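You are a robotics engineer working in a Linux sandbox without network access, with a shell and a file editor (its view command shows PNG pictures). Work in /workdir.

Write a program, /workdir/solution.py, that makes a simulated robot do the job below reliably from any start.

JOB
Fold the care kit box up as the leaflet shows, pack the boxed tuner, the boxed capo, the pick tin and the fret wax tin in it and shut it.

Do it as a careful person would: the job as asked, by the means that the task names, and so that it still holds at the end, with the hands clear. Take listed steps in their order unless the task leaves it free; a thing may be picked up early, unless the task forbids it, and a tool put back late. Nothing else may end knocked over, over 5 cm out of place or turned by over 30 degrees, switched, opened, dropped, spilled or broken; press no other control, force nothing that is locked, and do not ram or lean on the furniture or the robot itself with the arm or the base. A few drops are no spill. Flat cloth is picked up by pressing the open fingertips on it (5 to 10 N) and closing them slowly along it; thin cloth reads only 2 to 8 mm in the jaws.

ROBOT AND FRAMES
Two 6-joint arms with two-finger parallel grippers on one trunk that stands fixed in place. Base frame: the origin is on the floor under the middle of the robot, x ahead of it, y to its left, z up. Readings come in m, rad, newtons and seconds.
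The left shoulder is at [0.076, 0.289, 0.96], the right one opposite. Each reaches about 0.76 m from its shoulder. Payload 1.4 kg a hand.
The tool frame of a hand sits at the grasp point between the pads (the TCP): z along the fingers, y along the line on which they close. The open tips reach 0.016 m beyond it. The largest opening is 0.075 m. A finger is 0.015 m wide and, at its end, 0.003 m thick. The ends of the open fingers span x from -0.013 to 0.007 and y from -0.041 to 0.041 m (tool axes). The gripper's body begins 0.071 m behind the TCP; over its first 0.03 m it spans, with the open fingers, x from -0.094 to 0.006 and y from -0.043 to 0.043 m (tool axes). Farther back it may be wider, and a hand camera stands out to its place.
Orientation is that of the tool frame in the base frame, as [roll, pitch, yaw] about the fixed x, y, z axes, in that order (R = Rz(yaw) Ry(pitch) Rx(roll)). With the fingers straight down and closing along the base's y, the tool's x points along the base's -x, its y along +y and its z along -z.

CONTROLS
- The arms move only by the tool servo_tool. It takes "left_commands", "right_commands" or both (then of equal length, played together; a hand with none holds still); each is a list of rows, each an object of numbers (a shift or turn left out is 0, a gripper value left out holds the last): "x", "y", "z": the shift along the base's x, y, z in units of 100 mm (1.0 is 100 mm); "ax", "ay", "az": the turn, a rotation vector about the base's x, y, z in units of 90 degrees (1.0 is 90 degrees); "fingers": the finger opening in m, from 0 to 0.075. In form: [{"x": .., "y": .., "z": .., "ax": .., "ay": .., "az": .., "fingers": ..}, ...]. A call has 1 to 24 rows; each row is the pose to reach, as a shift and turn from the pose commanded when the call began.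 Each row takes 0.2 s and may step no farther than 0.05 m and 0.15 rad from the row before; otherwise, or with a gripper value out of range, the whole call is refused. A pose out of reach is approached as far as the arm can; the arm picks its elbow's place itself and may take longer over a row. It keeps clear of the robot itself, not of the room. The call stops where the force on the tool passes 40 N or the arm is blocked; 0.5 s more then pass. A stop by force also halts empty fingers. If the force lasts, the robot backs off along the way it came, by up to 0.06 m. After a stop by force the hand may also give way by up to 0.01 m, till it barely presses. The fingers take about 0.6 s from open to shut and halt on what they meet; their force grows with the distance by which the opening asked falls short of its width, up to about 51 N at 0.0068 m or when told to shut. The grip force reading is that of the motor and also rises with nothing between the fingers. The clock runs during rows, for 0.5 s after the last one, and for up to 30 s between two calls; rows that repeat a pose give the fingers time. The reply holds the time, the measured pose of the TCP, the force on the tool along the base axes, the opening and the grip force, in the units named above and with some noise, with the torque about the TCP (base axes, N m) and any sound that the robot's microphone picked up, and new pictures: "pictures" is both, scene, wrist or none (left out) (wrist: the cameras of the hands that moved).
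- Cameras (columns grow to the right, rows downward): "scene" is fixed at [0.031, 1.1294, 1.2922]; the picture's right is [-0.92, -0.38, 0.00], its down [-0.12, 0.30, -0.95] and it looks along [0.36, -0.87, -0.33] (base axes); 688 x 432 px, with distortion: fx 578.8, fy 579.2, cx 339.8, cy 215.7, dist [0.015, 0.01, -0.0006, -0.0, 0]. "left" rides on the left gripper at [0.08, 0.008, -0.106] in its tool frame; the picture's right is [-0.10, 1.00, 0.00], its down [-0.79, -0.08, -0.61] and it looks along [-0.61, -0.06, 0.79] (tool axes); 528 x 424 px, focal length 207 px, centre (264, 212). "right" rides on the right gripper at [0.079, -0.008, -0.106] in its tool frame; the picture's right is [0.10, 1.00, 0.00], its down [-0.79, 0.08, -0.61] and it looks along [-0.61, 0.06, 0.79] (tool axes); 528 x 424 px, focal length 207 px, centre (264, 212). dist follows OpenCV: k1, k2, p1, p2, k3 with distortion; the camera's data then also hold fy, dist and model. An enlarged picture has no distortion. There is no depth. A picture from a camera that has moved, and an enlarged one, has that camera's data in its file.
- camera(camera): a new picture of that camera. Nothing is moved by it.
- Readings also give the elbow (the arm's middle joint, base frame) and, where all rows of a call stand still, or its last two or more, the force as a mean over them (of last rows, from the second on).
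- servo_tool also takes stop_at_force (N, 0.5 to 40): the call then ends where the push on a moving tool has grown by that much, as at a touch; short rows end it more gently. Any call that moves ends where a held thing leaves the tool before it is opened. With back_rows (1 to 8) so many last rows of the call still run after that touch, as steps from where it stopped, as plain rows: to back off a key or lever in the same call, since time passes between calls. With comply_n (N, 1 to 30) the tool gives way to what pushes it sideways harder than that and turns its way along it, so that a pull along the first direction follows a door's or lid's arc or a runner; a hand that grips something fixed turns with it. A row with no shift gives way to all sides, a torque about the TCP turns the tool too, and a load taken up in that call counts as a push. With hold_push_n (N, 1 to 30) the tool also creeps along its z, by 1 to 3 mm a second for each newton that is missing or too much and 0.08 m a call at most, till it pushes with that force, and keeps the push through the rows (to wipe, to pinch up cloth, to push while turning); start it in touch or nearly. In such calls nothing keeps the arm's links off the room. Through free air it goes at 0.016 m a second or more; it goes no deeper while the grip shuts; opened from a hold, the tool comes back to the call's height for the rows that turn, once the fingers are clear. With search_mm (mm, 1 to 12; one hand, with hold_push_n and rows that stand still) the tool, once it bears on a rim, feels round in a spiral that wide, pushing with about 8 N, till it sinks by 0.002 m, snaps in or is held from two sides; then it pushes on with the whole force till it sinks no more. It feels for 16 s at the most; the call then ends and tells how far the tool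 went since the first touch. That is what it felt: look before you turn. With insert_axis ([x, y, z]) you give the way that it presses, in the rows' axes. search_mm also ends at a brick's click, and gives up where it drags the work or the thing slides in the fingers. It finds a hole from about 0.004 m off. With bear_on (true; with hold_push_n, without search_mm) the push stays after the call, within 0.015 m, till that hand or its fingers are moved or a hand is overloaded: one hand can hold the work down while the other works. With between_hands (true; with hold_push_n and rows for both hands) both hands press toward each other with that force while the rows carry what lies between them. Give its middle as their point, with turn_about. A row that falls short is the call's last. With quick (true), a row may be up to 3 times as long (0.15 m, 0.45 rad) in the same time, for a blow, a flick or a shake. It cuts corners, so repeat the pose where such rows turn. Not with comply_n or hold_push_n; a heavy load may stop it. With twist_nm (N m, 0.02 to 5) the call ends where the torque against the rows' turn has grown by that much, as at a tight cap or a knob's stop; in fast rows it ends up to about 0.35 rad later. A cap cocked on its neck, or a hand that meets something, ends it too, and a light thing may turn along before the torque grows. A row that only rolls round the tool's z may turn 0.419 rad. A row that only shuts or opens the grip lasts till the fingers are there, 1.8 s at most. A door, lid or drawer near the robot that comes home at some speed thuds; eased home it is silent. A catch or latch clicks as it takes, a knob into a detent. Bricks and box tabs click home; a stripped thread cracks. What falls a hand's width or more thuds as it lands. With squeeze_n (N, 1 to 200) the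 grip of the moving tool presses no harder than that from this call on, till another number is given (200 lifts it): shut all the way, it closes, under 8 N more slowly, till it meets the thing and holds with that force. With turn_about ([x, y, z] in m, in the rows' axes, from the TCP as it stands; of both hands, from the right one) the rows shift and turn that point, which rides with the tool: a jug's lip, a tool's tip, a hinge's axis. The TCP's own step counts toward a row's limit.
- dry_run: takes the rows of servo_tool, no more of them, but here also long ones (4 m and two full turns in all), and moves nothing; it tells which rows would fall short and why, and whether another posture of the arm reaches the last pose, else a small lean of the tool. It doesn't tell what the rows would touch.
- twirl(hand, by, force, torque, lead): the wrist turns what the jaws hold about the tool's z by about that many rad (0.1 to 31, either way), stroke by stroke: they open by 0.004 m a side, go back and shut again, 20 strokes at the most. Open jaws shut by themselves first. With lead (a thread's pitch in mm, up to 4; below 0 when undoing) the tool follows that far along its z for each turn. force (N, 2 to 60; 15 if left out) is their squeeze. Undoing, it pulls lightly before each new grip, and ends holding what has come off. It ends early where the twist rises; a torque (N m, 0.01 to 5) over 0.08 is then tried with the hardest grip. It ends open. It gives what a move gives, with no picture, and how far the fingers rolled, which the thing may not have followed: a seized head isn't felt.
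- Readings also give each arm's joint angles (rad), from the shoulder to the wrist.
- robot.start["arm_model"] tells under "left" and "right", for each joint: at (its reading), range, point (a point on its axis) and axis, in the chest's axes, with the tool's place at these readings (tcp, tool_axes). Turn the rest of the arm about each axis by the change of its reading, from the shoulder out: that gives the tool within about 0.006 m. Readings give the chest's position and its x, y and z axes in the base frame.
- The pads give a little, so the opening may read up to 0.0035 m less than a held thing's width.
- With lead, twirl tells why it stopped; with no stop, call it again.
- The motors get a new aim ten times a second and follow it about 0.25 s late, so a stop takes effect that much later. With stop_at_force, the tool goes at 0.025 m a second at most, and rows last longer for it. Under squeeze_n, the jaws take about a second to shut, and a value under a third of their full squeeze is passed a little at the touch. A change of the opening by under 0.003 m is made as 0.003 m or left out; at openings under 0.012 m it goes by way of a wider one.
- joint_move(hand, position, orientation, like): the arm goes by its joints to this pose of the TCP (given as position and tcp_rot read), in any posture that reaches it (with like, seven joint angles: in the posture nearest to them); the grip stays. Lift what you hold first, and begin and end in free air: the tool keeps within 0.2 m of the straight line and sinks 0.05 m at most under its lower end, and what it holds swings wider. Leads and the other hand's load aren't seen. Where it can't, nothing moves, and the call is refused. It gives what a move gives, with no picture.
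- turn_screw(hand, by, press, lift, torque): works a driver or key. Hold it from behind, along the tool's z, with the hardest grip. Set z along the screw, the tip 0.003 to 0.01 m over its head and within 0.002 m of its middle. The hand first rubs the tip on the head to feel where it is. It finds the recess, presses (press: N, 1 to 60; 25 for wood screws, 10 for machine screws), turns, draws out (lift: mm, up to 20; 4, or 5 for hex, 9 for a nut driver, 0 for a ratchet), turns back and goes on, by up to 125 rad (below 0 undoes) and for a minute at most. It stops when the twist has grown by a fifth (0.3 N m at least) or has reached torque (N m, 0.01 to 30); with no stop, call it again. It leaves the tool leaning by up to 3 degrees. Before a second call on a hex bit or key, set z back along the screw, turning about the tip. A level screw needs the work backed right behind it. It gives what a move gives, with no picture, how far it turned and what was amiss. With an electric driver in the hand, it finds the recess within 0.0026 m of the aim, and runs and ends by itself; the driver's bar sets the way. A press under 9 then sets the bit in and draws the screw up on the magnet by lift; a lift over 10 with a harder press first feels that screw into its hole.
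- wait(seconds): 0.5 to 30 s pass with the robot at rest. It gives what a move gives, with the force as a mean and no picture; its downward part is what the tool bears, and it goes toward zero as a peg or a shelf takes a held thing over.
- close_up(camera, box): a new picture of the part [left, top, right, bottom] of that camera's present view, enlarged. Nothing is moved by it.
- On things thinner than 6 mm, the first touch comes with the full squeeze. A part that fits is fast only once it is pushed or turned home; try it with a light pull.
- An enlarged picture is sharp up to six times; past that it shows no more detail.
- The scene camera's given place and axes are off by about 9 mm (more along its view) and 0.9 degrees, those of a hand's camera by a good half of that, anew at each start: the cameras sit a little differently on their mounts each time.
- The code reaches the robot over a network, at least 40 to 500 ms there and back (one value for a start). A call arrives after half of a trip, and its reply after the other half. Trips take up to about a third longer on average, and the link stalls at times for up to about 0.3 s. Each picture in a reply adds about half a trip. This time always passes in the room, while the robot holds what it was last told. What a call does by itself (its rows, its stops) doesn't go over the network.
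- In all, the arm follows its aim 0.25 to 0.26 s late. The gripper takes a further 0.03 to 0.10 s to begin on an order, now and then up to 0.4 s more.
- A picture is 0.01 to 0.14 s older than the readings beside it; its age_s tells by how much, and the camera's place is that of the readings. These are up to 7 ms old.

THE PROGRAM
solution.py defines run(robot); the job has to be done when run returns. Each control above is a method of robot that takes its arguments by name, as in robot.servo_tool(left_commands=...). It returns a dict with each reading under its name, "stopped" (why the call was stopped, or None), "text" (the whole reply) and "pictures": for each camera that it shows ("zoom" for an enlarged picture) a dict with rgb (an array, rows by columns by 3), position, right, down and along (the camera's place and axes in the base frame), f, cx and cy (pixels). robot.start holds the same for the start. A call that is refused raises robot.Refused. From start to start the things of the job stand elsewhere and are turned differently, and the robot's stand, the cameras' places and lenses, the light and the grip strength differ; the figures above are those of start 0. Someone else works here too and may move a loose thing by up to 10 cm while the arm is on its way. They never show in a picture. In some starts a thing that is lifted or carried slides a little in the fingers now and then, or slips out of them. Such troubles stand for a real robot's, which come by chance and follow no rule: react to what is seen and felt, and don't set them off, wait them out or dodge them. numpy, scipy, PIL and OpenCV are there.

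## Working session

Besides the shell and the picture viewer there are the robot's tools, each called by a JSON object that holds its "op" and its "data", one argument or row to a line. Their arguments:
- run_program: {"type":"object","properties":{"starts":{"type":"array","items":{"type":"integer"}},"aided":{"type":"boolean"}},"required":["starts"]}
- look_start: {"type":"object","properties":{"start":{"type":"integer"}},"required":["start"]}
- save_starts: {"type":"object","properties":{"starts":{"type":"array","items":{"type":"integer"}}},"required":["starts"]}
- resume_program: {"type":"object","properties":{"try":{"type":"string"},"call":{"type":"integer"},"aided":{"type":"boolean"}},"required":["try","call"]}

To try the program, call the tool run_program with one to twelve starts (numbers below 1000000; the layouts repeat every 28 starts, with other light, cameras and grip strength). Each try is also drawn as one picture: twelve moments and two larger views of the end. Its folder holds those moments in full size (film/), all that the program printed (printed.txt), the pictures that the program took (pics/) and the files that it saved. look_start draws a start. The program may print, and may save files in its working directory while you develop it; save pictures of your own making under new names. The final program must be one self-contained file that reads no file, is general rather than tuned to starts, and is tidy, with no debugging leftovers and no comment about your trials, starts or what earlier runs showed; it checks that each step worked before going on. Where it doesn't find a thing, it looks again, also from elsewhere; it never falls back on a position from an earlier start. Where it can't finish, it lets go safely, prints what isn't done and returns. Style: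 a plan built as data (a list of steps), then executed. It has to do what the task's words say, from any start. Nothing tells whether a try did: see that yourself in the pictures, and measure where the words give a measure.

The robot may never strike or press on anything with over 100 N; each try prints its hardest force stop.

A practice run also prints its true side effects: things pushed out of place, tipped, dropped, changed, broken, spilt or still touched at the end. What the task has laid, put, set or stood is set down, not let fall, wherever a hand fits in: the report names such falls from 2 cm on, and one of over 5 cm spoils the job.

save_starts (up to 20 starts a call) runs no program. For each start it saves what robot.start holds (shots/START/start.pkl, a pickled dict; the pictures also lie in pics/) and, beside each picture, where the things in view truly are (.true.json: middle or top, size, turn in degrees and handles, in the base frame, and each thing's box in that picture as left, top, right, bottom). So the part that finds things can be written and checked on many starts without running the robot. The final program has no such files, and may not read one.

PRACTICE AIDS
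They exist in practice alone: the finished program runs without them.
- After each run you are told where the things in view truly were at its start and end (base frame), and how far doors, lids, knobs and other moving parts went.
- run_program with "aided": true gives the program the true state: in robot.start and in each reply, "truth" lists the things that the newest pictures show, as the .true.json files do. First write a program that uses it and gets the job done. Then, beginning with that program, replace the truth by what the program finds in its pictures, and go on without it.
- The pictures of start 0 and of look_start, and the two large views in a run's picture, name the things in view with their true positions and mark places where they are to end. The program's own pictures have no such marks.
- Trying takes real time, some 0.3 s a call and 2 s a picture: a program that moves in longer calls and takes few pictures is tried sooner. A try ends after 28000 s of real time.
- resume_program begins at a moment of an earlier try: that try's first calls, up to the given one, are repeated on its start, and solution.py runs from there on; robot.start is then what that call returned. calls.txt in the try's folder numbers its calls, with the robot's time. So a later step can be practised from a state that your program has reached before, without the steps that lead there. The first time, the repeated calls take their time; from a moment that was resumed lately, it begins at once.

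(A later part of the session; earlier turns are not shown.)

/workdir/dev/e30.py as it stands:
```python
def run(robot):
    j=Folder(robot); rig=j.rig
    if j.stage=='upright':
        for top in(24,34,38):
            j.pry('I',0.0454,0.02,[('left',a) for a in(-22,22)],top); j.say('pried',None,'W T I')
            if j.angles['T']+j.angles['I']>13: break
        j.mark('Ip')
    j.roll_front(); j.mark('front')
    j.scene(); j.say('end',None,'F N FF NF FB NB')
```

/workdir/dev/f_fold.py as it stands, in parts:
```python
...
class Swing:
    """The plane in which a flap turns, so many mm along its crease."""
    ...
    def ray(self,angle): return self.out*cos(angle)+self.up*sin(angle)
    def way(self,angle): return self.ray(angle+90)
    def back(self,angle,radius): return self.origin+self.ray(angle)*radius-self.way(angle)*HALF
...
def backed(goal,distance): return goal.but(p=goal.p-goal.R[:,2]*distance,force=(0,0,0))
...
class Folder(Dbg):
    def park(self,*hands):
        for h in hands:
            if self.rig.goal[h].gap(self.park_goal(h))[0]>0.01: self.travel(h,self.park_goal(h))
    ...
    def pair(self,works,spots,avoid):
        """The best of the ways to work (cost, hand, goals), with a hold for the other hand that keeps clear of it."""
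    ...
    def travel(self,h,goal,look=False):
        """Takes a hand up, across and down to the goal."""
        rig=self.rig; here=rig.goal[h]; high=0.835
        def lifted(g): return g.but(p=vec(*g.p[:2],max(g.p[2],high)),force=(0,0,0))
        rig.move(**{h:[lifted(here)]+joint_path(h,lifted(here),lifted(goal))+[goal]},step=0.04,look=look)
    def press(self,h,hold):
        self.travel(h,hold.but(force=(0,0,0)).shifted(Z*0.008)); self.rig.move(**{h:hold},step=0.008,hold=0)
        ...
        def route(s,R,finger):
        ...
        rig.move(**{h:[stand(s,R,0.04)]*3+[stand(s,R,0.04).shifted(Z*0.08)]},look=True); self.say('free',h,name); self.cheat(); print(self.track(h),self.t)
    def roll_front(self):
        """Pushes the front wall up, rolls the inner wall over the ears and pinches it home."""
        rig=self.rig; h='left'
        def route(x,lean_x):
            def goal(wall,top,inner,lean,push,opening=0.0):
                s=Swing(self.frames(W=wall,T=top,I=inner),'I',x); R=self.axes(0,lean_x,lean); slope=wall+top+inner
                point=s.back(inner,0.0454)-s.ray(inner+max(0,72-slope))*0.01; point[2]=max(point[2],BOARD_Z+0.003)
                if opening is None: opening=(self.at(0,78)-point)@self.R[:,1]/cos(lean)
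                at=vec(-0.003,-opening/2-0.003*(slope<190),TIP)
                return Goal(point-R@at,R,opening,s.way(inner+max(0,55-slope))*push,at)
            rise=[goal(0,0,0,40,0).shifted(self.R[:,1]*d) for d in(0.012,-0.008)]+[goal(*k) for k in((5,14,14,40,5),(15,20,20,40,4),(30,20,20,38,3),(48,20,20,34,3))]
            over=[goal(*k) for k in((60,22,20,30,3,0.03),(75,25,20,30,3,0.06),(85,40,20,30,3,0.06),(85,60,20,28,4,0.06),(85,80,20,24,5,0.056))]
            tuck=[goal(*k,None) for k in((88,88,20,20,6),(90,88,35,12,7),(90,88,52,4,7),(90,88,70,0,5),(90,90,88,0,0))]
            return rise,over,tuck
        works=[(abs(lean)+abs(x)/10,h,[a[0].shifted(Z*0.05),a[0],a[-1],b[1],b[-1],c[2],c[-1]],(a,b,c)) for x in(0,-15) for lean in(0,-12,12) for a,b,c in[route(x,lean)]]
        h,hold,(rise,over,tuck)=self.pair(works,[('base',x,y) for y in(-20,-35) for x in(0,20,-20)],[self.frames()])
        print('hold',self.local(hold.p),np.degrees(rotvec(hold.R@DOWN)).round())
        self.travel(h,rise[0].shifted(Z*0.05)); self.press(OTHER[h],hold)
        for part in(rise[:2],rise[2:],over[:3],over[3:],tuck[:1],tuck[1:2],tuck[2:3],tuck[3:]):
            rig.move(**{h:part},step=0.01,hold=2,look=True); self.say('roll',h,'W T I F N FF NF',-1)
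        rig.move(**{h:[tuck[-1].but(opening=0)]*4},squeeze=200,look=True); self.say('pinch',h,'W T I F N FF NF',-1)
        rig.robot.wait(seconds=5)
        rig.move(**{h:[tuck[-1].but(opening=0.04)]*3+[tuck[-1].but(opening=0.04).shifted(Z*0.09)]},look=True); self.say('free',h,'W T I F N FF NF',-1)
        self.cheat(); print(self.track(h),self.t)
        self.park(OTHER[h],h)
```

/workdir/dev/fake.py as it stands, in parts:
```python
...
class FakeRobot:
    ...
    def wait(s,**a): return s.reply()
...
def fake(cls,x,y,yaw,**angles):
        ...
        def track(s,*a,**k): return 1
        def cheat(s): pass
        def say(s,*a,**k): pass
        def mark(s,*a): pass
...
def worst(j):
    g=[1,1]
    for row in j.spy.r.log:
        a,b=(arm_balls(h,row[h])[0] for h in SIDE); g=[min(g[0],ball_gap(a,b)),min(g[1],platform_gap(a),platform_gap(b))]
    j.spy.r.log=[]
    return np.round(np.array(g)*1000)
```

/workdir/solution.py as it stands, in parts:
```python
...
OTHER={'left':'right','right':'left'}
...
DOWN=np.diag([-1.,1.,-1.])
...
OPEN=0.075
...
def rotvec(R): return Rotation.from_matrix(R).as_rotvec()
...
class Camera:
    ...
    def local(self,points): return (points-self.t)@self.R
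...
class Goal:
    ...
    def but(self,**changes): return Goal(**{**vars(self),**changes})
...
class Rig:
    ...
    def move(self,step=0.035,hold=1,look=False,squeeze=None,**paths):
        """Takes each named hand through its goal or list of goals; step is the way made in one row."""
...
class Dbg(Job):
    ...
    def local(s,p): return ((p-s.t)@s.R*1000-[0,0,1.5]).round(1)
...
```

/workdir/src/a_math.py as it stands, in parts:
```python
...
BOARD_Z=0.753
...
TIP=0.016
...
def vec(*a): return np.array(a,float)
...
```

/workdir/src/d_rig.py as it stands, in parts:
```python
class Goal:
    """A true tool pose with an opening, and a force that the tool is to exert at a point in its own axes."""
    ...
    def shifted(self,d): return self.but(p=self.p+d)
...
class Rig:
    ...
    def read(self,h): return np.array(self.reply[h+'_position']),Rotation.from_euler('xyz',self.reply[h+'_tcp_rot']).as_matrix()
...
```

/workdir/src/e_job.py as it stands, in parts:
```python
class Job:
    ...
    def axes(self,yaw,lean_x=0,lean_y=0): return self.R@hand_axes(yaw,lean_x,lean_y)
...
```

View /tmp/m.png

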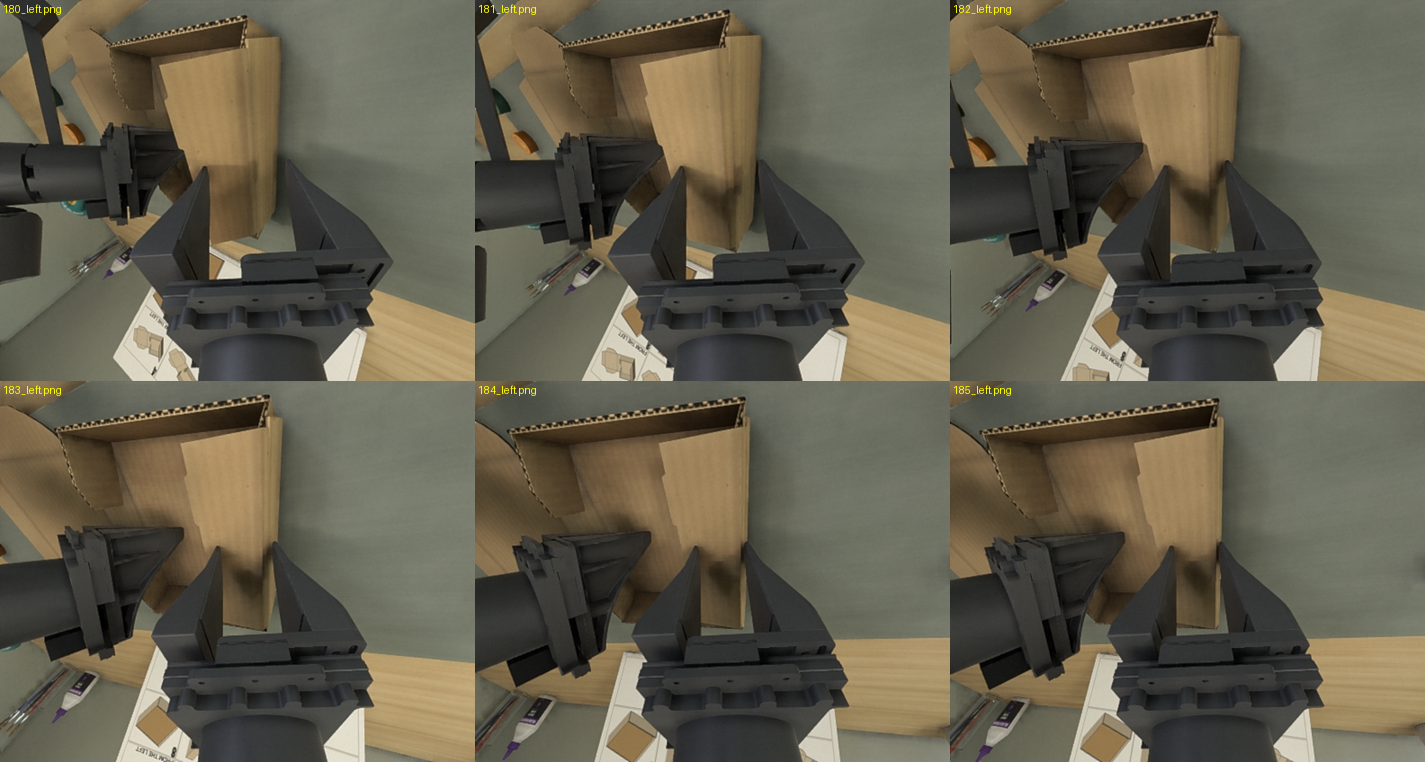

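```bash
cd /workdir && python3 - <<'P'
s=open('dev/f_fold.py').read()
i=s.index("        def route(x,lean_x):"); j=s.index("        works=[(abs(lean)+abs(x)/10")
s=s[:i]+'''        def route(x,lean_x):
            def goal(wall,top,inner,push,lean=None,opening=0.0,outside=None):
                frames=self.frames(W=wall,T=top,I=inner); s=Swing(frames,'I',x); slope=wall+top+inner
                point=s.back(inner,0.0454)-s.ray(inner+max(0,72-slope))*0.01; point[2]=max(point[2],BOARD_Z+0.003)
                if outside:
                    jaws=(Swing(frames,'W',x).back(wall,outside)-point)@self.R; opening=np.linalg.norm(jaws); lean=np.degrees(np.arctan2(-jaws[2],jaws[1]))
                R=self.axes(0,lean_x,lean); at=vec(-0.003,-opening/2-0.003*(slope<170),TIP)
                return Goal(point-R@at,R,opening,s.way(inner+max(0,55-slope))*push,at)
            rise=[goal(0,0,0,0,40).shifted(self.R[:,1]*d) for d in(0.012,-0.008)]+[goal(*k) for k in((5,14,14,5,40),(15,18,18,4,40),(30,20,20,3,38),(48,22,22,3,34))]
            over=[goal(*k) for k in((57,28,28,3,32,0.05),(61,38,38,3,32,0.055),(63,48,48,4,32,0.055),(66,57,57,5,32,0.05))]
            tuck=[goal(*k,outside=r) for *k,r in((70,60,57,6,0.032),(80,62,54,6,0.03),(85,66,60,6,0.024),(86,75,70,6,0.018),(87,84,80,4,0.013),(90,90,90,0,0.0127))]
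            return rise,over,tuck
'''+s[j:]
s=s.replace("for part in(rise[:2],rise[2:],over[:3],over[3:],tuck[:1],tuck[1:2],tuck[2:3],tuck[3:]):","for part in(rise[:2],rise[2:],over[:2],over[2:],tuck[:2],tuck[2:3],tuck[3:4],tuck[4:]):")
open('dev/f_fold.py','w').write(s)
P
sed -i 's/for top in(24,34,38)/for top in(32,36)/; s/0.0454,0.02,/0.0454,0.015,/; s/>13/>10/' dev/e30.py; ./mk e30 046 upright
```

```text
resume 046_start10 call 112
```

{"op": "resume_program", "data": {
  "try": "046_start10",
  "call": 112,
  "aided": true
}}

```text
start 10: the program crashed; ended at 355 s after 5 calls; force stops 0; side effects: care box roll is still touched; care box right front ear is still touched; care box left front ear is still touched; picture: runs/048_start10/film.png
truly, at the start (base frame, m): care kit box middle [0.423, 0.015, 0.754], turned -178.0 degrees; boxed tuner middle [0.451, 0.339, 0.764], turned 111.0 degrees; care kit box inside top [0.423, 0.014, 0.756], turned -178.0 degrees; boxed capo middle [0.307, 0.292, 0.762], turned -53.0 degrees; pick tin middle [0.38, -0.401, 0.761], turned 11.0 degrees; fret wax tin middle [0.298, -0.387, 0.762], turned -26.0 degrees; care kit box right front ear middle [0.309, 0.114, 0.754], turned to -0.0 degrees (shut 90.0, open 0.0); care kit box right lid wing middle [0.329, -0.187, 0.754], turned to 0.0 degrees (shut 90.0, open 0.0); care kit box lid middle [0.429, -0.181, 0.754], turned to 0.0 degrees (shut 90.0, open 0.0); care kit box right back ear middle [0.316, -0.088, 0.754], turned to 0.0 degrees (shut 90.0, open 0.0); care kit box wall top middle [0.419, 0.143, 0.754], turned to -0.0 degrees (shut 90.0, open 0.0); care kit box inner wall middle [0.418, 0.17, 0.754], turned to 0.0 degrees (shut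 90.0, open 0.0); care kit box front wall middle [0.42, 0.116, 0.754], turned to -0.0 degrees (shut 90.0, open 0.0); care kit box back wall middle [0.426, -0.085, 0.754], turned to -0.0 degrees (shut 90.0, open 0.0); care kit box lid flap middle [0.432, -0.272, 0.754], turned to 0.0 degrees (shut 90.0, open 0.0); care kit box right side middle [0.313, 0.012, 0.754], turned to 0.0 degrees (shut 90.0, open 0.0)
truly, at the end (base frame, m): care kit box middle [0.402, 0.036, 0.754], turned 179.0 degrees; boxed tuner middle [0.451, 0.339, 0.764], turned 111.0 degrees; care kit box inside top [0.402, 0.034, 0.756], turned 179.0 degrees; boxed capo middle [0.307, 0.292, 0.762], turned -53.0 degrees; pick tin middle [0.379, -0.401, 0.761], turned 11.0 degrees; fret wax tin middle [0.298, -0.387, 0.762], turned -26.0 degrees; care kit box inner wall middle [0.404, 0.191, 0.759], turned to 9.9 degrees (shut 90.0, open 0.0); care kit box wall top middle [0.404, 0.164, 0.755], turned to 0.5 degrees (shut 90.0, open 0.0); care kit box front wall middle [0.403, 0.137, 0.755], turned to 0.1 degrees (shut 90.0, open 0.0); care kit box right front ear middle [0.341, 0.11, 0.783], turned to 90.2 degrees (shut 90.0, open 0.0); care kit box left front ear middle [0.466, 0.118, 0.783], turned to 70.8 degrees (shut 90.0, open 0.0); care kit box right side middle [0.311, 0.037, 0.778], turned to 79.4 degrees (shut 90.0, open 0.0); care kit box left side middle [0.493, 0.035, 0.778], turned to 80.1 degrees (shut 90.0, open 0.0); packing board middle [0.425, -0.031, 0.746], turned -88.0 degrees; care kit box right back ear middle [0.336, -0.04, 0.783], turned to 82.8 degrees (shut 90.0, open 0.0); care kit box left back ear middle [0.465, -0.039, 0.783], turned to 87.2 degrees (shut 90.0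, open 0.0)
truly, parts that move: care kit box right front ear turns from 90 (shut) to 0 (open) degrees: -0 at the start, -0 to 90.2 on the way, 90.2 at the end; care kit box right lid wing turns from 90 (shut) to 0 (open) degrees: 0 at the start, 0 to 0 on the way, 0 at the end; care kit box lid turns from 90 (shut) to 0 (open) degrees: 0 at the start, 0 to 0 on the way, 0 at the end; care kit box right back ear turns from 90 (shut) to 0 (open) degrees: 0 at the start, 0 to 82.9 on the way, 82.8 at the end; care kit box wall top turns from 90 (shut) to 0 (open) degrees: -0 at the start, -0 to 1.4 on the way, 0.5 at the end; care kit box inner wall turns from 90 (shut) to 0 (open) degrees: 0 at the start, 0 to 9.9 on the way, 9.9 at the end; care kit box front wall turns from 90 (shut) to 0 (open) degrees: -0 at the start, -0.2 to 0.1 on the way, 0.1 at the end; care kit box back wall turns from 90 (shut) to 0 (open) degrees: -0 at the start, -0 to -0 on the way, 0 at the end
I left 1 [ 0.  0. -0.]
[-23.2 118.7  -1.7] [-23.  186.2  -4.2]
116 grip: tip[-23.6 120.5  -1.8] F[ 1  3 21] o59 g17 I=0 box(402,37,-1)
Traceback (most recent call last):
  File "solution.py", line 708, in run
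    j.pry('I',0.0454,0.015,[('left',a) for a in(-22,22)],top); j.say('pried',None,'W T I')
    ~~~~~^^^^^^^^^^^^^^^^^^^^^^^^^^^^^^^^^^^^^^^^^^^^^^^^^^^^
  File "solution.py", line 599, in pry
    rig.move(**{h:path},hold=0,look=True); self.say(f'tilt {gap:.3f}',h,name,-finger)
    ~~~~~~~~^^^^^^^^^^^^^^^^^^^^^^^^^^^^^
  File "solution.py", line 326, in move
    return self.play(rows,hold,look,squeeze)
           ~~~~~~~~~^^^^^^^^^^^^^^^^^^^^^^^^
  File "solution.py", line 353, in play
    raise Trouble(self.reply['stopped'] or 'an arm fell short of its path')
<run_path>.Trouble: stopped in row 6 (left hand): the held thing left the tool; the commanded pose is now the measured one
```

```bash
cd /workdir && ./mk e30 047 Ip
```

```text
resume 047_start10 call 130
```

{"op": "resume_program", "data": {
  "try": "047_start10",
  "call": 130,
  "aided": true
}}

```text
start 10: the program crashed; ended at 400 s after 10 calls; force stops 1, the hardest at 43 N; side effects: care box is still touched; care box inner is still touched; picture: runs/049_start10/film.png
truly, at the start (base frame, m): care kit box middle [0.423, 0.015, 0.754], turned -178.0 degrees; boxed tuner middle [0.451, 0.339, 0.764], turned 111.0 degrees; care kit box inside top [0.423, 0.014, 0.756], turned -178.0 degrees; boxed capo middle [0.307, 0.292, 0.762], turned -53.0 degrees; pick tin middle [0.38, -0.401, 0.761], turned 11.0 degrees; fret wax tin middle [0.298, -0.387, 0.762], turned -26.0 degrees; care kit box right front ear middle [0.309, 0.114, 0.754], turned to -0.0 degrees (shut 90.0, open 0.0); care kit box right lid wing middle [0.329, -0.187, 0.754], turned to 0.0 degrees (shut 90.0, open 0.0); care kit box lid middle [0.429, -0.181, 0.754], turned to 0.0 degrees (shut 90.0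, open 0.0); care kit box right back ear middle [0.316, -0.088, 0.754], turned to 0.0 degrees (shut 90.0, open 0.0); care kit box wall top middle [0.419, 0.143, 0.754], turned to -0.0 degrees (shut 90.0, open 0.0); care kit box inner wall middle [0.418, 0.17, 0.754], turned to 0.0 degrees (shut 90.0, open 0.0); care kit box front wall middle [0.42, 0.116, 0.754], turned to -0.0 degrees (shut 90.0, open 0.0); care kit box back wall middle [0.426, -0.085, 0.754], turned to -0.0 degrees (shut 90.0, open 0.0); care kit box lid flap middle [0.432, -0.272, 0.754], turned to 0.0 degrees (shut 90.0, open 0.0); care kit box right side middle [0.313, 0.012, 0.754], turned to 0.0 degrees (shut 90.0, open 0.0)
truly, at the end (base frame, m): care kit box middle [0.389, 0.026, 0.754], turned 174.0 degrees; boxed tuner middle [0.451, 0.339, 0.764], turned 111.0 degrees; care kit box inside top [0.389, 0.024, 0.756], turned 174.0 degrees; boxed capo middle [0.307, 0.292, 0.762], turned -53.0 degrees; pick tin middle [0.379, -0.401, 0.761], turned 11.0 degrees; care kit box wall top middle [0.396, 0.094, 0.804], turned to 48.6 degrees (shut 90.0, open 0.0); care kit box inner wall middle [0.393, 0.068, 0.811], turned to 22.7 degrees (shut 90.0, open 0.0); care kit box front wall middle [0.397, 0.1, 0.779], turned to 96.3 degrees (shut 90.0, open 0.0); packing board middle [0.425, -0.031, 0.746], turned -88.0 degrees; care kit box back wall middle [0.378, -0.074, 0.754], turned to 0.1 degrees (shut 90.0, open 0.0); care kit box right front ear middle [0.327, 0.09, 0.784], turned to 123.4 degrees (shut 90.0, open 0.0); care kit box right back ear middle [0.314, -0.043, 0.784], turned to 82.4 degrees (shut 90.0, open 0.0); care kit box left back ear middle [0.446, -0.055, 0.784], turned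 to 86.8 degrees (shut 90.0, open 0.0); care kit box left front ear middle [0.462, 0.076, 0.784], turned to 121.2 degrees (shut 90.0, open 0.0); care kit box right side middle [0.297, 0.036, 0.778], turned to 75.6 degrees (shut 90.0, open 0.0); care kit box left side middle [0.48, 0.016, 0.778], turned to 76.7 degrees (shut 90.0, open 0.0)
truly, parts that move: care kit box right front ear turns from 90 (shut) to 0 (open) degrees: -0 at the start, -0 to 124.4 on the way, 123.4 at the end; care kit box right lid wing turns from 90 (shut) to 0 (open) degrees: 0 at the start, 0 to 0 on the way, 0 at the end; care kit box lid turns from 90 (shut) to 0 (open) degrees: 0 at the start, 0 to 0 on the way, 0 at the end; care kit box right back ear turns from 90 (shut) to 0 (open) degrees: 0 at the start, 0 to 82.9 on the way, 82.4 at the end; care kit box wall top turns from 90 (shut) to 0 (open) degrees: -0 at the start, -0 to 48.6 on the way, 48.6 at the end; care kit box inner wall turns from 90 (shut) to 0 (open) degrees: 0 at the start, -0.6 to 30.5 on the way, 22.7 at the end; care kit box front wall turns from 90 (shut) to 0 (open) degrees: -0 at the start, -0.2 to 96.8 on the way, 96.3 at the end; care kit box back wall turns from 90 (shut) to 0 (open) degrees: -0 at the start, -0 to 0.2 on the way, 0.1 at the end
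hold [ -1.5 -28.2  14.2] [ 29. -21.  -6.]
134 roll: tip[ -3.4 172.5  -3.9] F[-3  2  2] o0 g44 W=-0 T=4 I=9 F=80 N=78 FF=? NF=84 box(388,25,-7)
135 roll: tip[ -2.4 111.5  74.6] F[ 0  3 -2] o0 g45 W=50 T=18 I=22 F=? N=78 FF=75 NF=84 box(388,26,-6)
136 roll: tip[-4.3 76.4 73.2] F[0 2 4] o55 g0 W=80 T=16 I=19 F=? N=77 FF=86 NF=87 box(388,26,-6)
137 roll: tip[-4.1 56.5 55.9] F[ 2  2 10] o49 g2 W=96 T=34 I=26 F=? N=76 FF=112 NF=121 box(389,26,-6)
138 roll: tip[-5.5 53.4 53.6] F[ 4 12 26] o40 g0 W=97 T=42 I=25 F=? N=75 FF=118 NF=124 box(389,26,-6)
139 roll: tip[-7.4 54.3 48.2] F[ 4 12 31] o37 g0 W=97 T=46 I=24 F=? N=75 FF=120 NF=123 box(389,26,-6)
Traceback (most recent call last):
  File "solution.py", line 711, in run
    j.roll_front(); j.mark('front')
    ~~~~~~~~~~~~^^
  File "solution.py", line 698, in roll_front
    rig.move(**{h:part},step=0.01,hold=2,look=True); self.say('roll',h,'W T I F N FF NF',-1)
    ~~~~~~~~^^^^^^^^^^^^^^^^^^^^^^^^^^^^^^^^^^^^^^^
  File "solution.py", line 326, in move
    return self.play(rows,hold,look,squeeze)
           ~~~~~~~~~^^^^^^^^^^^^^^^^^^^^^^^^
  File "solution.py", line 353, in play
    raise Trouble(self.reply['stopped'] or 'an arm fell short of its path')
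<run_path>.Trouble: stopped in row 4 (left hand): the force on the tool passed its limit at 43 N (the readings are from after the stop); the commanded pose is now the measured one
```

```bash
cd /workdir && python3 - <<'P'
s=open('dev/f_fold.py').read()
s=s.replace("((5,14,14,5,40),(15,18,18,4,40),(30,20,20,3,38),(48,22,22,3,34))","((0,12,12,5,36),(0,18,18,4,28),(0,26,26,4,20),(0,35,35,4,18),(0,44,44,4,18),(0,52,52,4,22))")
s=s.replace("((57,28,28,3,32,0.05),(61,38,38,3,32,0.055),(63,48,48,4,32,0.055),(66,57,57,5,32,0.05))","((18,46,46,4,28),(35,46,46,4,30),(50,48,48,4,32,0.05),(62,52,52,4,32,0.055),(66,57,57,5,32,0.05))")
s=s.replace("for part in(rise[:2],rise[2:],over[:2],over[2:],","for part in(rise[:5],rise[5:],over[:2],over[2:4],over[4:],")
open('dev/f_fold.py','w').write(s)
P
./mk e30 047 Ip
```

```text
resume 047_start10 call 130
```

{"op": "resume_program", "data": {
  "try": "047_start10",
  "call": 130,
  "aided": true
}}

```text
start 10: the program crashed; ended at 403 s after 12 calls; force stops 1, the hardest at 40 N; side effects: care box is still touched; care box front is still touched; care box inner is still touched; picture: runs/050_start10/film.png
truly, at the start (base frame, m): care kit box middle [0.423, 0.015, 0.754], turned -178.0 degrees; boxed tuner middle [0.451, 0.339, 0.764], turned 111.0 degrees; care kit box inside top [0.423, 0.014, 0.756], turned -178.0 degrees; boxed capo middle [0.307, 0.292, 0.762], turned -53.0 degrees; pick tin middle [0.38, -0.401, 0.761], turned 11.0 degrees; fret wax tin middle [0.298, -0.387, 0.762], turned -26.0 degrees; care kit box right front ear middle [0.309, 0.114, 0.754], turned to -0.0 degrees (shut 90.0, open 0.0); care kit box right lid wing middle [0.329, -0.187, 0.754], turned to 0.0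 degrees (shut 90.0, open 0.0); care kit box lid middle [0.429, -0.181, 0.754], turned to 0.0 degrees (shut 90.0, open 0.0); care kit box right back ear middle [0.316, -0.088, 0.754], turned to 0.0 degrees (shut 90.0, open 0.0); care kit box wall top middle [0.419, 0.143, 0.754], turned to -0.0 degrees (shut 90.0, open 0.0); care kit box inner wall middle [0.418, 0.17, 0.754], turned to 0.0 degrees (shut 90.0, open 0.0); care kit box front wall middle [0.42, 0.116, 0.754], turned to -0.0 degrees (shut 90.0, open 0.0); care kit box back wall middle [0.426, -0.085, 0.754], turned to -0.0 degrees (shut 90.0, open 0.0); care kit box lid flap middle [0.432, -0.272, 0.754], turned to 0.0 degrees (shut 90.0, open 0.0); care kit box right side middle [0.313, 0.012, 0.754], turned to 0.0 degrees (shut 90.0, open 0.0)
truly, at the end (base frame, m): care kit box middle [0.389, 0.026, 0.754], turned 174.0 degrees; boxed tuner middle [0.451, 0.339, 0.764], turned 111.0 degrees; care kit box inside top [0.389, 0.024, 0.756], turned 174.0 degrees; boxed capo middle [0.307, 0.292, 0.762], turned -53.0 degrees; pick tin middle [0.379, -0.401, 0.761], turned 11.0 degrees; care kit box wall top middle [0.397, 0.099, 0.806], turned to 23.1 degrees (shut 90.0, open 0.0); care kit box inner wall middle [0.394, 0.074, 0.805], turned to 74.2 degrees (shut 90.0, open 0.0); care kit box front wall middle [0.397, 0.101, 0.779], turned to 92.4 degrees (shut 90.0, open 0.0); packing board middle [0.425, -0.031, 0.746], turned -88.0 degrees; care kit box right front ear middle [0.333, 0.095, 0.782], turned to 112.2 degrees (shut 90.0, open 0.0); care kit box back wall middle [0.378, -0.074, 0.754], turned to 0.1 degrees (shut 90.0, open 0.0); care kit box right back ear middle [0.318, -0.043, 0.781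], turned to 82.4 degrees (shut 90.0, open 0.0); care kit box left back ear middle [0.442, -0.055, 0.781], turned to 86.8 degrees (shut 90.0, open 0.0); care kit box left front ear middle [0.46, 0.074, 0.78], turned to 126.8 degrees (shut 90.0, open 0.0); care kit box right side middle [0.3, 0.036, 0.778], turned to 83.1 degrees (shut 90.0, open 0.0); care kit box left side middle [0.477, 0.017, 0.779], turned to 84.8 degrees (shut 90.0, open 0.0)
truly, parts that move: care kit box right front ear turns from 90 (shut) to 0 (open) degrees: -0 at the start, -0 to 112.2 on the way, 112.2 at the end; care kit box right lid wing turns from 90 (shut) to 0 (open) degrees: 0 at the start, 0 to 0 on the way, 0 at the end; care kit box lid turns from 90 (shut) to 0 (open) degrees: 0 at the start, 0 to 0 on the way, 0 at the end; care kit box right back ear turns from 90 (shut) to 0 (open) degrees: 0 at the start, 0 to 82.4 on the way, 82.4 at the end; care kit box wall top turns from 90 (shut) to 0 (open) degrees: -0 at the start, -0 to 27.4 on the way, 23.1 at the end; care kit box inner wall turns from 90 (shut) to 0 (open) degrees: 0 at the start, 0 to 74.2 on the way, 74.2 at the end; care kit box front wall turns from 90 (shut) to 0 (open) degrees: -0 at the start, -0.2 to 93.2 on the way, 92.4 at the end; care kit box back wall turns from 90 (shut) to 0 (open) degrees: -0 at the start, -0 to 0.2 on the way, 0.1 at the end
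hold [ -1.5 -28.2  14.2] [ 29. -21.  -6.]
134 roll: tip[ -3.5 160.1  26.1] F[ 1  5 -2] o0 g44 W=2 T=21 I=27 F=80 N=78 FF=? NF=84 box(388,25,-7)
135 roll: tip[ -4.2 130.2  37.1] F[-2  5  2] o0 g44 W=9 T=? I=59 F=80 N=78 FF=64 NF=84 box(388,25,-6)
136 roll: tip[ -3.7 105.6  55.1] F[ 2  4 -1] o0 g45 W=34 T=24 I=64 F=? N=78 FF=66 NF=84 box(388,26,-6)
137 roll: tip[-3.7 66.  58.7] F[0 2 7] o55 g0 W=67 T=24 I=70 F=? N=78 FF=88 NF=84 box(388,26,-6)
138 roll: tip[-3.2 54.3 55.1] F[2 0 8] o49 g2 W=79 T=23 I=71 F=? N=77 FF=106 NF=92 box(388,26,-6)
139 roll: tip[-3.2 40.9 47.8] F[-2  2 11] o41 g2 W=93 T=23 I=71 F=? N=81 FF=126 NF=111 box(389,26,-6)
140 roll: tip[-3.3 40.1 47.6] F[ 1  5 24] o38 g2 W=93 T=26 I=68 F=? N=82 FF=127 NF=112 box(389,26,-6)
141 roll: tip[-5.6 41.4 43.4] F[ 3  4 30] o36 g17 W=93 T=27 I=69 F=? N=83 FF=128 NF=112 box(389,26,-6)
Traceback (most recent call last):
  File "solution.py", line 711, in run
    j.roll_front(); j.mark('front')
    ~~~~~~~~~~~~^^
  File "solution.py", line 698, in roll_front
    rig.move(**{h:part},step=0.01,hold=2,look=True); self.say('roll',h,'W T I F N FF NF',-1)
    ~~~~~~~~^^^^^^^^^^^^^^^^^^^^^^^^^^^^^^^^^^^^^^^
  File "solution.py", line 326, in move
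    return self.play(rows,hold,look,squeeze)
           ~~~~~~~~~^^^^^^^^^^^^^^^^^^^^^^^^
  File "solution.py", line 353, in play
    raise Trouble(self.reply['stopped'] or 'an arm fell short of its path')
<run_path>.Trouble: stopped in row 6 (left hand): the force on the tool passed its limit at 40 N (the readings are from after the stop); the commanded pose is now the measured one
```

```bash
cd /workdir && python3 - <<'P'
s=open('dev/f_fold.py').read()
i=s.index("    def roll_front")
s=s[:i]+'''    def roll_front(self):
        """Pushes the front wall up, rolls the inner wall over the ears and pinches it home."""
        rig=self.rig; h='left'
        def route(x,lean_x):
            def on_inner(wall,top,inner,push,lean=None,outside=None):
                frames=self.frames(W=wall,T=top,I=inner); s=Swing(frames,'I',x); slope=wall+top+inner; opening=0.0
                point=s.back(inner,0.0454)-s.ray(inner+max(0,72-slope))*0.01; point[2]=max(point[2],BOARD_Z+0.003)
                if outside:
                    jaws=(Swing(frames,'W',x).back(wall,outside)-point)@self.R; opening=np.linalg.norm(jaws); lean=np.degrees(np.arctan2(-jaws[2],jaws[1]))
                R=self.axes(0,lean_x,lean); at=vec(-0.003,-opening/2-0.003*(slope<140),TIP)
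                return Goal(point-R@at,R,opening,s.way(inner+max(0,55-slope))*push-self.R[:,1]*3*bool(outside and push),at)
            def on_wall(wall,push):
                s=Swing(self.frames(),'W',x); R=self.axes(0,lean_x,45); at=vec(-0.003,OPEN/2,TIP)
                return Goal(s.back(wall,0.049)-s.ray(max(wall,45))*0.012-R@at,R,OPEN,s.way(max(wall,45))*push,at)
            curl=[on_inner(0,0,0,0,40).shifted(self.R[:,1]*d) for d in(0.012,-0.008)]+[on_inner(0,a,b,f,lean) for a,b,f,lean in((12,12,5,36),(18,18,4,28),(22,30,4,20),(24,46,4,18),(24,64,4,18),(24,84,5,18),(40,88,6,18),(58,88,6,18))]
            start=[on_inner(*k) for k in((0,40,78,3,18),(0,35,60,3,22),(18,35,60,4,28),(35,35,60,4,30),(52,35,60,4,32))]
            rise=[on_wall(22,0).shifted(self.R[:,1]*0.015)]+[on_wall(a,3.5) for a in(25,40,55,70,85)]
            tuck=[on_inner(*k,outside=r) for *k,r in((85,28,45,0,0.037),(85,35,60,3,0.037),(85,40,75,5,0.033),(86,52,82,6,0.026),(86,66,86,6,0.019),(87,80,88,4,0.014),(90,90,90,0,0.0127))]
            return curl,start,rise,tuck
        works=[(abs(lean)+abs(x)/10,h,[a[0].shifted(Z*0.05),a[0],a[-1],c[0],c[-1],d[2],d[-1]],(a,b,c,d)) for x in(0,-15) for lean in(0,-12,12) for a,b,c,d in[route(x,lean)]]
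        h,hold,(curl,start,rise,tuck)=self.pair(works,[('base',x,y) for y in(-20,-35) for x in(0,20,-20)],[self.frames()])
        print('hold',self.local(hold.p),np.degrees(rotvec(hold.R@DOWN)).round())
        def go(part,finger=-1): rig.move(**{h:part},step=0.01,hold=2,look=True); self.say('roll',h,'W T I F N FF NF',finger)
        if self.stage!='curled':
            self.travel(h,curl[0].shifted(Z*0.05)); self.press(OTHER[h],hold)
            go(curl[:8]); go(curl[8:]); rig.robot.wait(seconds=6); go(start); rig.robot.wait(seconds=3)
            rig.move(**{h:backed(start[-1],0.05)}); self.travel(h,rise[0].shifted(Z*0.06),look=True); self.say('curled',h,'W T I F N FF NF'); self.mark('curled')
        go(rise,1); go(tuck[:2]); go(tuck[2:3]); go(tuck[3:4]); go(tuck[4:5]); go(tuck[5:])
        rig.move(**{h:[tuck[-1].but(opening=0)]*4},squeeze=200,look=True); self.say('pinch',h,'W T I F N FF NF',-1)
        rig.robot.wait(seconds=5)
        rig.move(**{h:[tuck[-1].but(opening=0.04)]*3+[tuck[-1].but(opening=0.04).shifted(Z*0.09)]},look=True); self.say('free',h,'W T I F N FF NF',-1)
        self.cheat(); print(self.track(h),self.t)
        self.park(OTHER[h],h)
'''
open('dev/f_fold.py','w').write(s)
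P
./mk e30 047 Ip; cat > /tmp/t.py <<'P'
exec(open('solution.py').read()); exec(open('dev/fake.py').read())
j=fake(Folder,.39,.03,-6,F=79,N=78,FF=80,NF=84,FB=80,NB=80); j.roll_front(); print(worst(j))
P
python3 /tmp/t.py
```

```text
hold [ -1.5 -28.2  14.2] [ 29. -22.  -6.]
1 [0.39   0.03   0.7545]
[48. 50.]resume 047_start10 call 130
```

{"op": "resume_program", "data": {
  "try": "047_start10",
  "call": 130,
  "aided": true
}}

```text
start 10: the program ran to its end; ended at 438 s after 22 calls; force stops 0; side effects: none; picture: runs/051_start10/film.png
truly, at the start (base frame, m): care kit box middle [0.423, 0.015, 0.754], turned -178.0 degrees; boxed tuner middle [0.451, 0.339, 0.764], turned 111.0 degrees; care kit box inside top [0.423, 0.014, 0.756], turned -178.0 degrees; boxed capo middle [0.307, 0.292, 0.762], turned -53.0 degrees; pick tin middle [0.38, -0.401, 0.761], turned 11.0 degrees; fret wax tin middle [0.298, -0.387, 0.762], turned -26.0 degrees; care kit box right front ear middle [0.309, 0.114, 0.754], turned to -0.0 degrees (shut 90.0, open 0.0); care kit box right lid wing middle [0.329, -0.187, 0.754], turned to 0.0 degrees (shut 90.0, open 0.0); care kit box lid middle [0.429, -0.181, 0.754], turned to 0.0 degrees (shut 90.0, open 0.0); care kit box right back ear middle [0.316, -0.088, 0.754], turned to 0.0 degrees (shut 90.0, open 0.0); care kit box wall top middle [0.419, 0.143, 0.754], turned to -0.0 degrees (shut 90.0, open 0.0); care kit box inner wall middle [0.418, 0.17, 0.754], turned to 0.0 degrees (shut 90.0, open 0.0); care kit box front wall middle [0.42, 0.116, 0.754], turned to -0.0 degrees (shut 90.0, open 0.0); care kit box back wall middle [0.426, -0.085, 0.754], turned to -0.0 degrees (shut 90.0, open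 0.0); care kit box lid flap middle [0.432, -0.272, 0.754], turned to 0.0 degrees (shut 90.0, open 0.0); care kit box right side middle [0.313, 0.012, 0.754], turned to 0.0 degrees (shut 90.0, open 0.0)
truly, at the end (base frame, m): care kit box middle [0.389, 0.025, 0.754], turned 174.0 degrees; boxed tuner middle [0.451, 0.339, 0.764], turned 111.0 degrees; care kit box inside top [0.388, 0.023, 0.756], turned 174.0 degrees; boxed capo middle [0.307, 0.292, 0.762], turned -53.0 degrees; pick tin middle [0.38, -0.401, 0.761], turned 11.0 degrees; fret wax tin middle [0.298, -0.386, 0.762], turned -26.0 degrees; care kit box lid flap middle [0.361, -0.261, 0.755], turned to 0.1 degrees (shut 90.0, open 0.0); care kit box inner wall middle [0.402, 0.161, 0.779], turned to 69.2 degrees (shut 90.0, open 0.0); care kit box lid middle [0.369, -0.17, 0.755], turned to -0.0 degrees (shut 90.0, open 0.0); care kit box wall top middle [0.401, 0.153, 0.755], turned to 8.3 degrees (shut 90.0, open 0.0); care kit box left lid wing middle [0.469, -0.183, 0.755], turned to 0.1 degrees (shut 90.0, open 0.0); care kit box right lid wing middle [0.269, -0.164, 0.755], turned to 0.2 degrees (shut 90.0, open 0.0); care kit box right front ear middle [0.333, 0.107, 0.784], turned to 84.2 degrees (shut 90.0, open 0.0); care kit box front wall middle [0.399, 0.125, 0.755], turned to 0.1 degrees (shut 90.0, open 0.0); care kit box left front ear middle [0.459, 0.099, 0.783], turned to 76.3 degrees (shut 90.0, open 0.0); care kit box back wall middle [0.379, -0.075, 0.755], turned to 0.0 degrees (shut 90.0, open 0.0)
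truly, parts that move: care kit box right front ear turns from 90 (shut) to 0 (open) degrees: -0 at the start, -0 to 84.3 on the way, 84.2 at the end; care kit box right lid wing turns from 90 (shut) to 0 (open) degrees: 0 at the start, 0 to 0.2 on the way, 0.2 at the end; care kit box lid turns from 90 (shut) to 0 (open) degrees: 0 at the start, 0 to 0 on the way, -0 at the end; care kit box right back ear turns from 90 (shut) to 0 (open) degrees: 0 at the start, 0 to 82.4 on the way, 82.4 at the end; care kit box wall top turns from 90 (shut) to 0 (open) degrees: -0 at the start, -0 to 23.7 on the way, 8.3 at the end; care kit box inner wall turns from 90 (shut) to 0 (open) degrees: 0 at the start, 0 to 119.8 on the way, 69.2 at the end; care kit box front wall turns from 90 (shut) to 0 (open) degrees: -0 at the start, -0.2 to 7.9 on the way, 0.1 at the end; care kit box back wall turns from 90 (shut) to 0 (open) degrees: -0 at the start, -0 to 0.2 on the way, 0 at the end
hold [ -1.5 -28.2  14.2] [ 29. -21.  -6.]
134 roll: tip[ -4.5 125.7  34.6] F[0 5 0] o0 g44 W=8 T=24 I=70 F=? N=78 FF=64 NF=84 box(388,25,-6)
135 roll: tip[ -5.3 104.9  24.3] F[-1  4  3] o0 g44 W=6 T=23 I=116 F=? N=78 FF=76 NF=84 box(388,25,-6)
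137 roll: tip[-3.6 79.4 58.7] F[ 4  0 -2] o0 g44 W=1 T=9 I=69 F=? N=78 FF=76 NF=84 box(389,27,-6)
140 curled: tip[ -1.8 104.   94.8] F[0 0 2] o75 g0 W=1 T=? I=69 F=80 N=78 FF=76 NF=84 box(390,27,-6)
141 roll: tip[-3.3 74.4 38.1] F[ 5  0 -2] o75 g0 W=-0 T=? I=69 F=80 N=77 FF=76 NF=84 box(390,28,-6)
142 roll: tip[-2.2 37.4 53. ] F[ 4 -1 -2] o45 g0 W=-0 T=8 I=69 F=? N=77 FF=76 NF=84 box(390,28,-6)
143 roll: tip[-1.2 43.3 39.8] F[-3  1  2] o39 g0 W=-0 T=8 I=69 F=? N=77 FF=76 NF=84 box(390,28,-6)
144 roll: tip[-1.5 53.5 26.5] F[-2  1  1] o33 g0 W=-0 T=8 I=69 F=? N=77 FF=76 NF=84 box(390,28,-6)
145 roll: tip[-3.3 63.1 18.2] F[-4  3  1] o26 g0 W=-0 T=8 I=69 F=? N=77 FF=76 NF=84 box(391,28,-6)
146 roll: tip[-1.6 68.4 12.6] F[-4  2  0] o10 g0 W=-0 T=8 I=69 F=? N=77 FF=76 NF=84 box(391,29,-6)
147 pinch: tip[-1.2 72.8 12.7] F[-1  2  0] o0 g44 W=-0 T=8 I=69 F=? N=77 FF=76 NF=84 box(391,29,-6)
149 free: tip[-2.7 51.7 97.1] F[ 0  0 -2] o40 g0 W=-0 T=? I=69 F=80 N=77 FF=76 NF=84 box(391,29,-6)
0.75 [0.3811 0.0326 0.7545]
152 end: F=? N=? FF=76 NF=84 FB=? NB=? box(389,25,-6)
```

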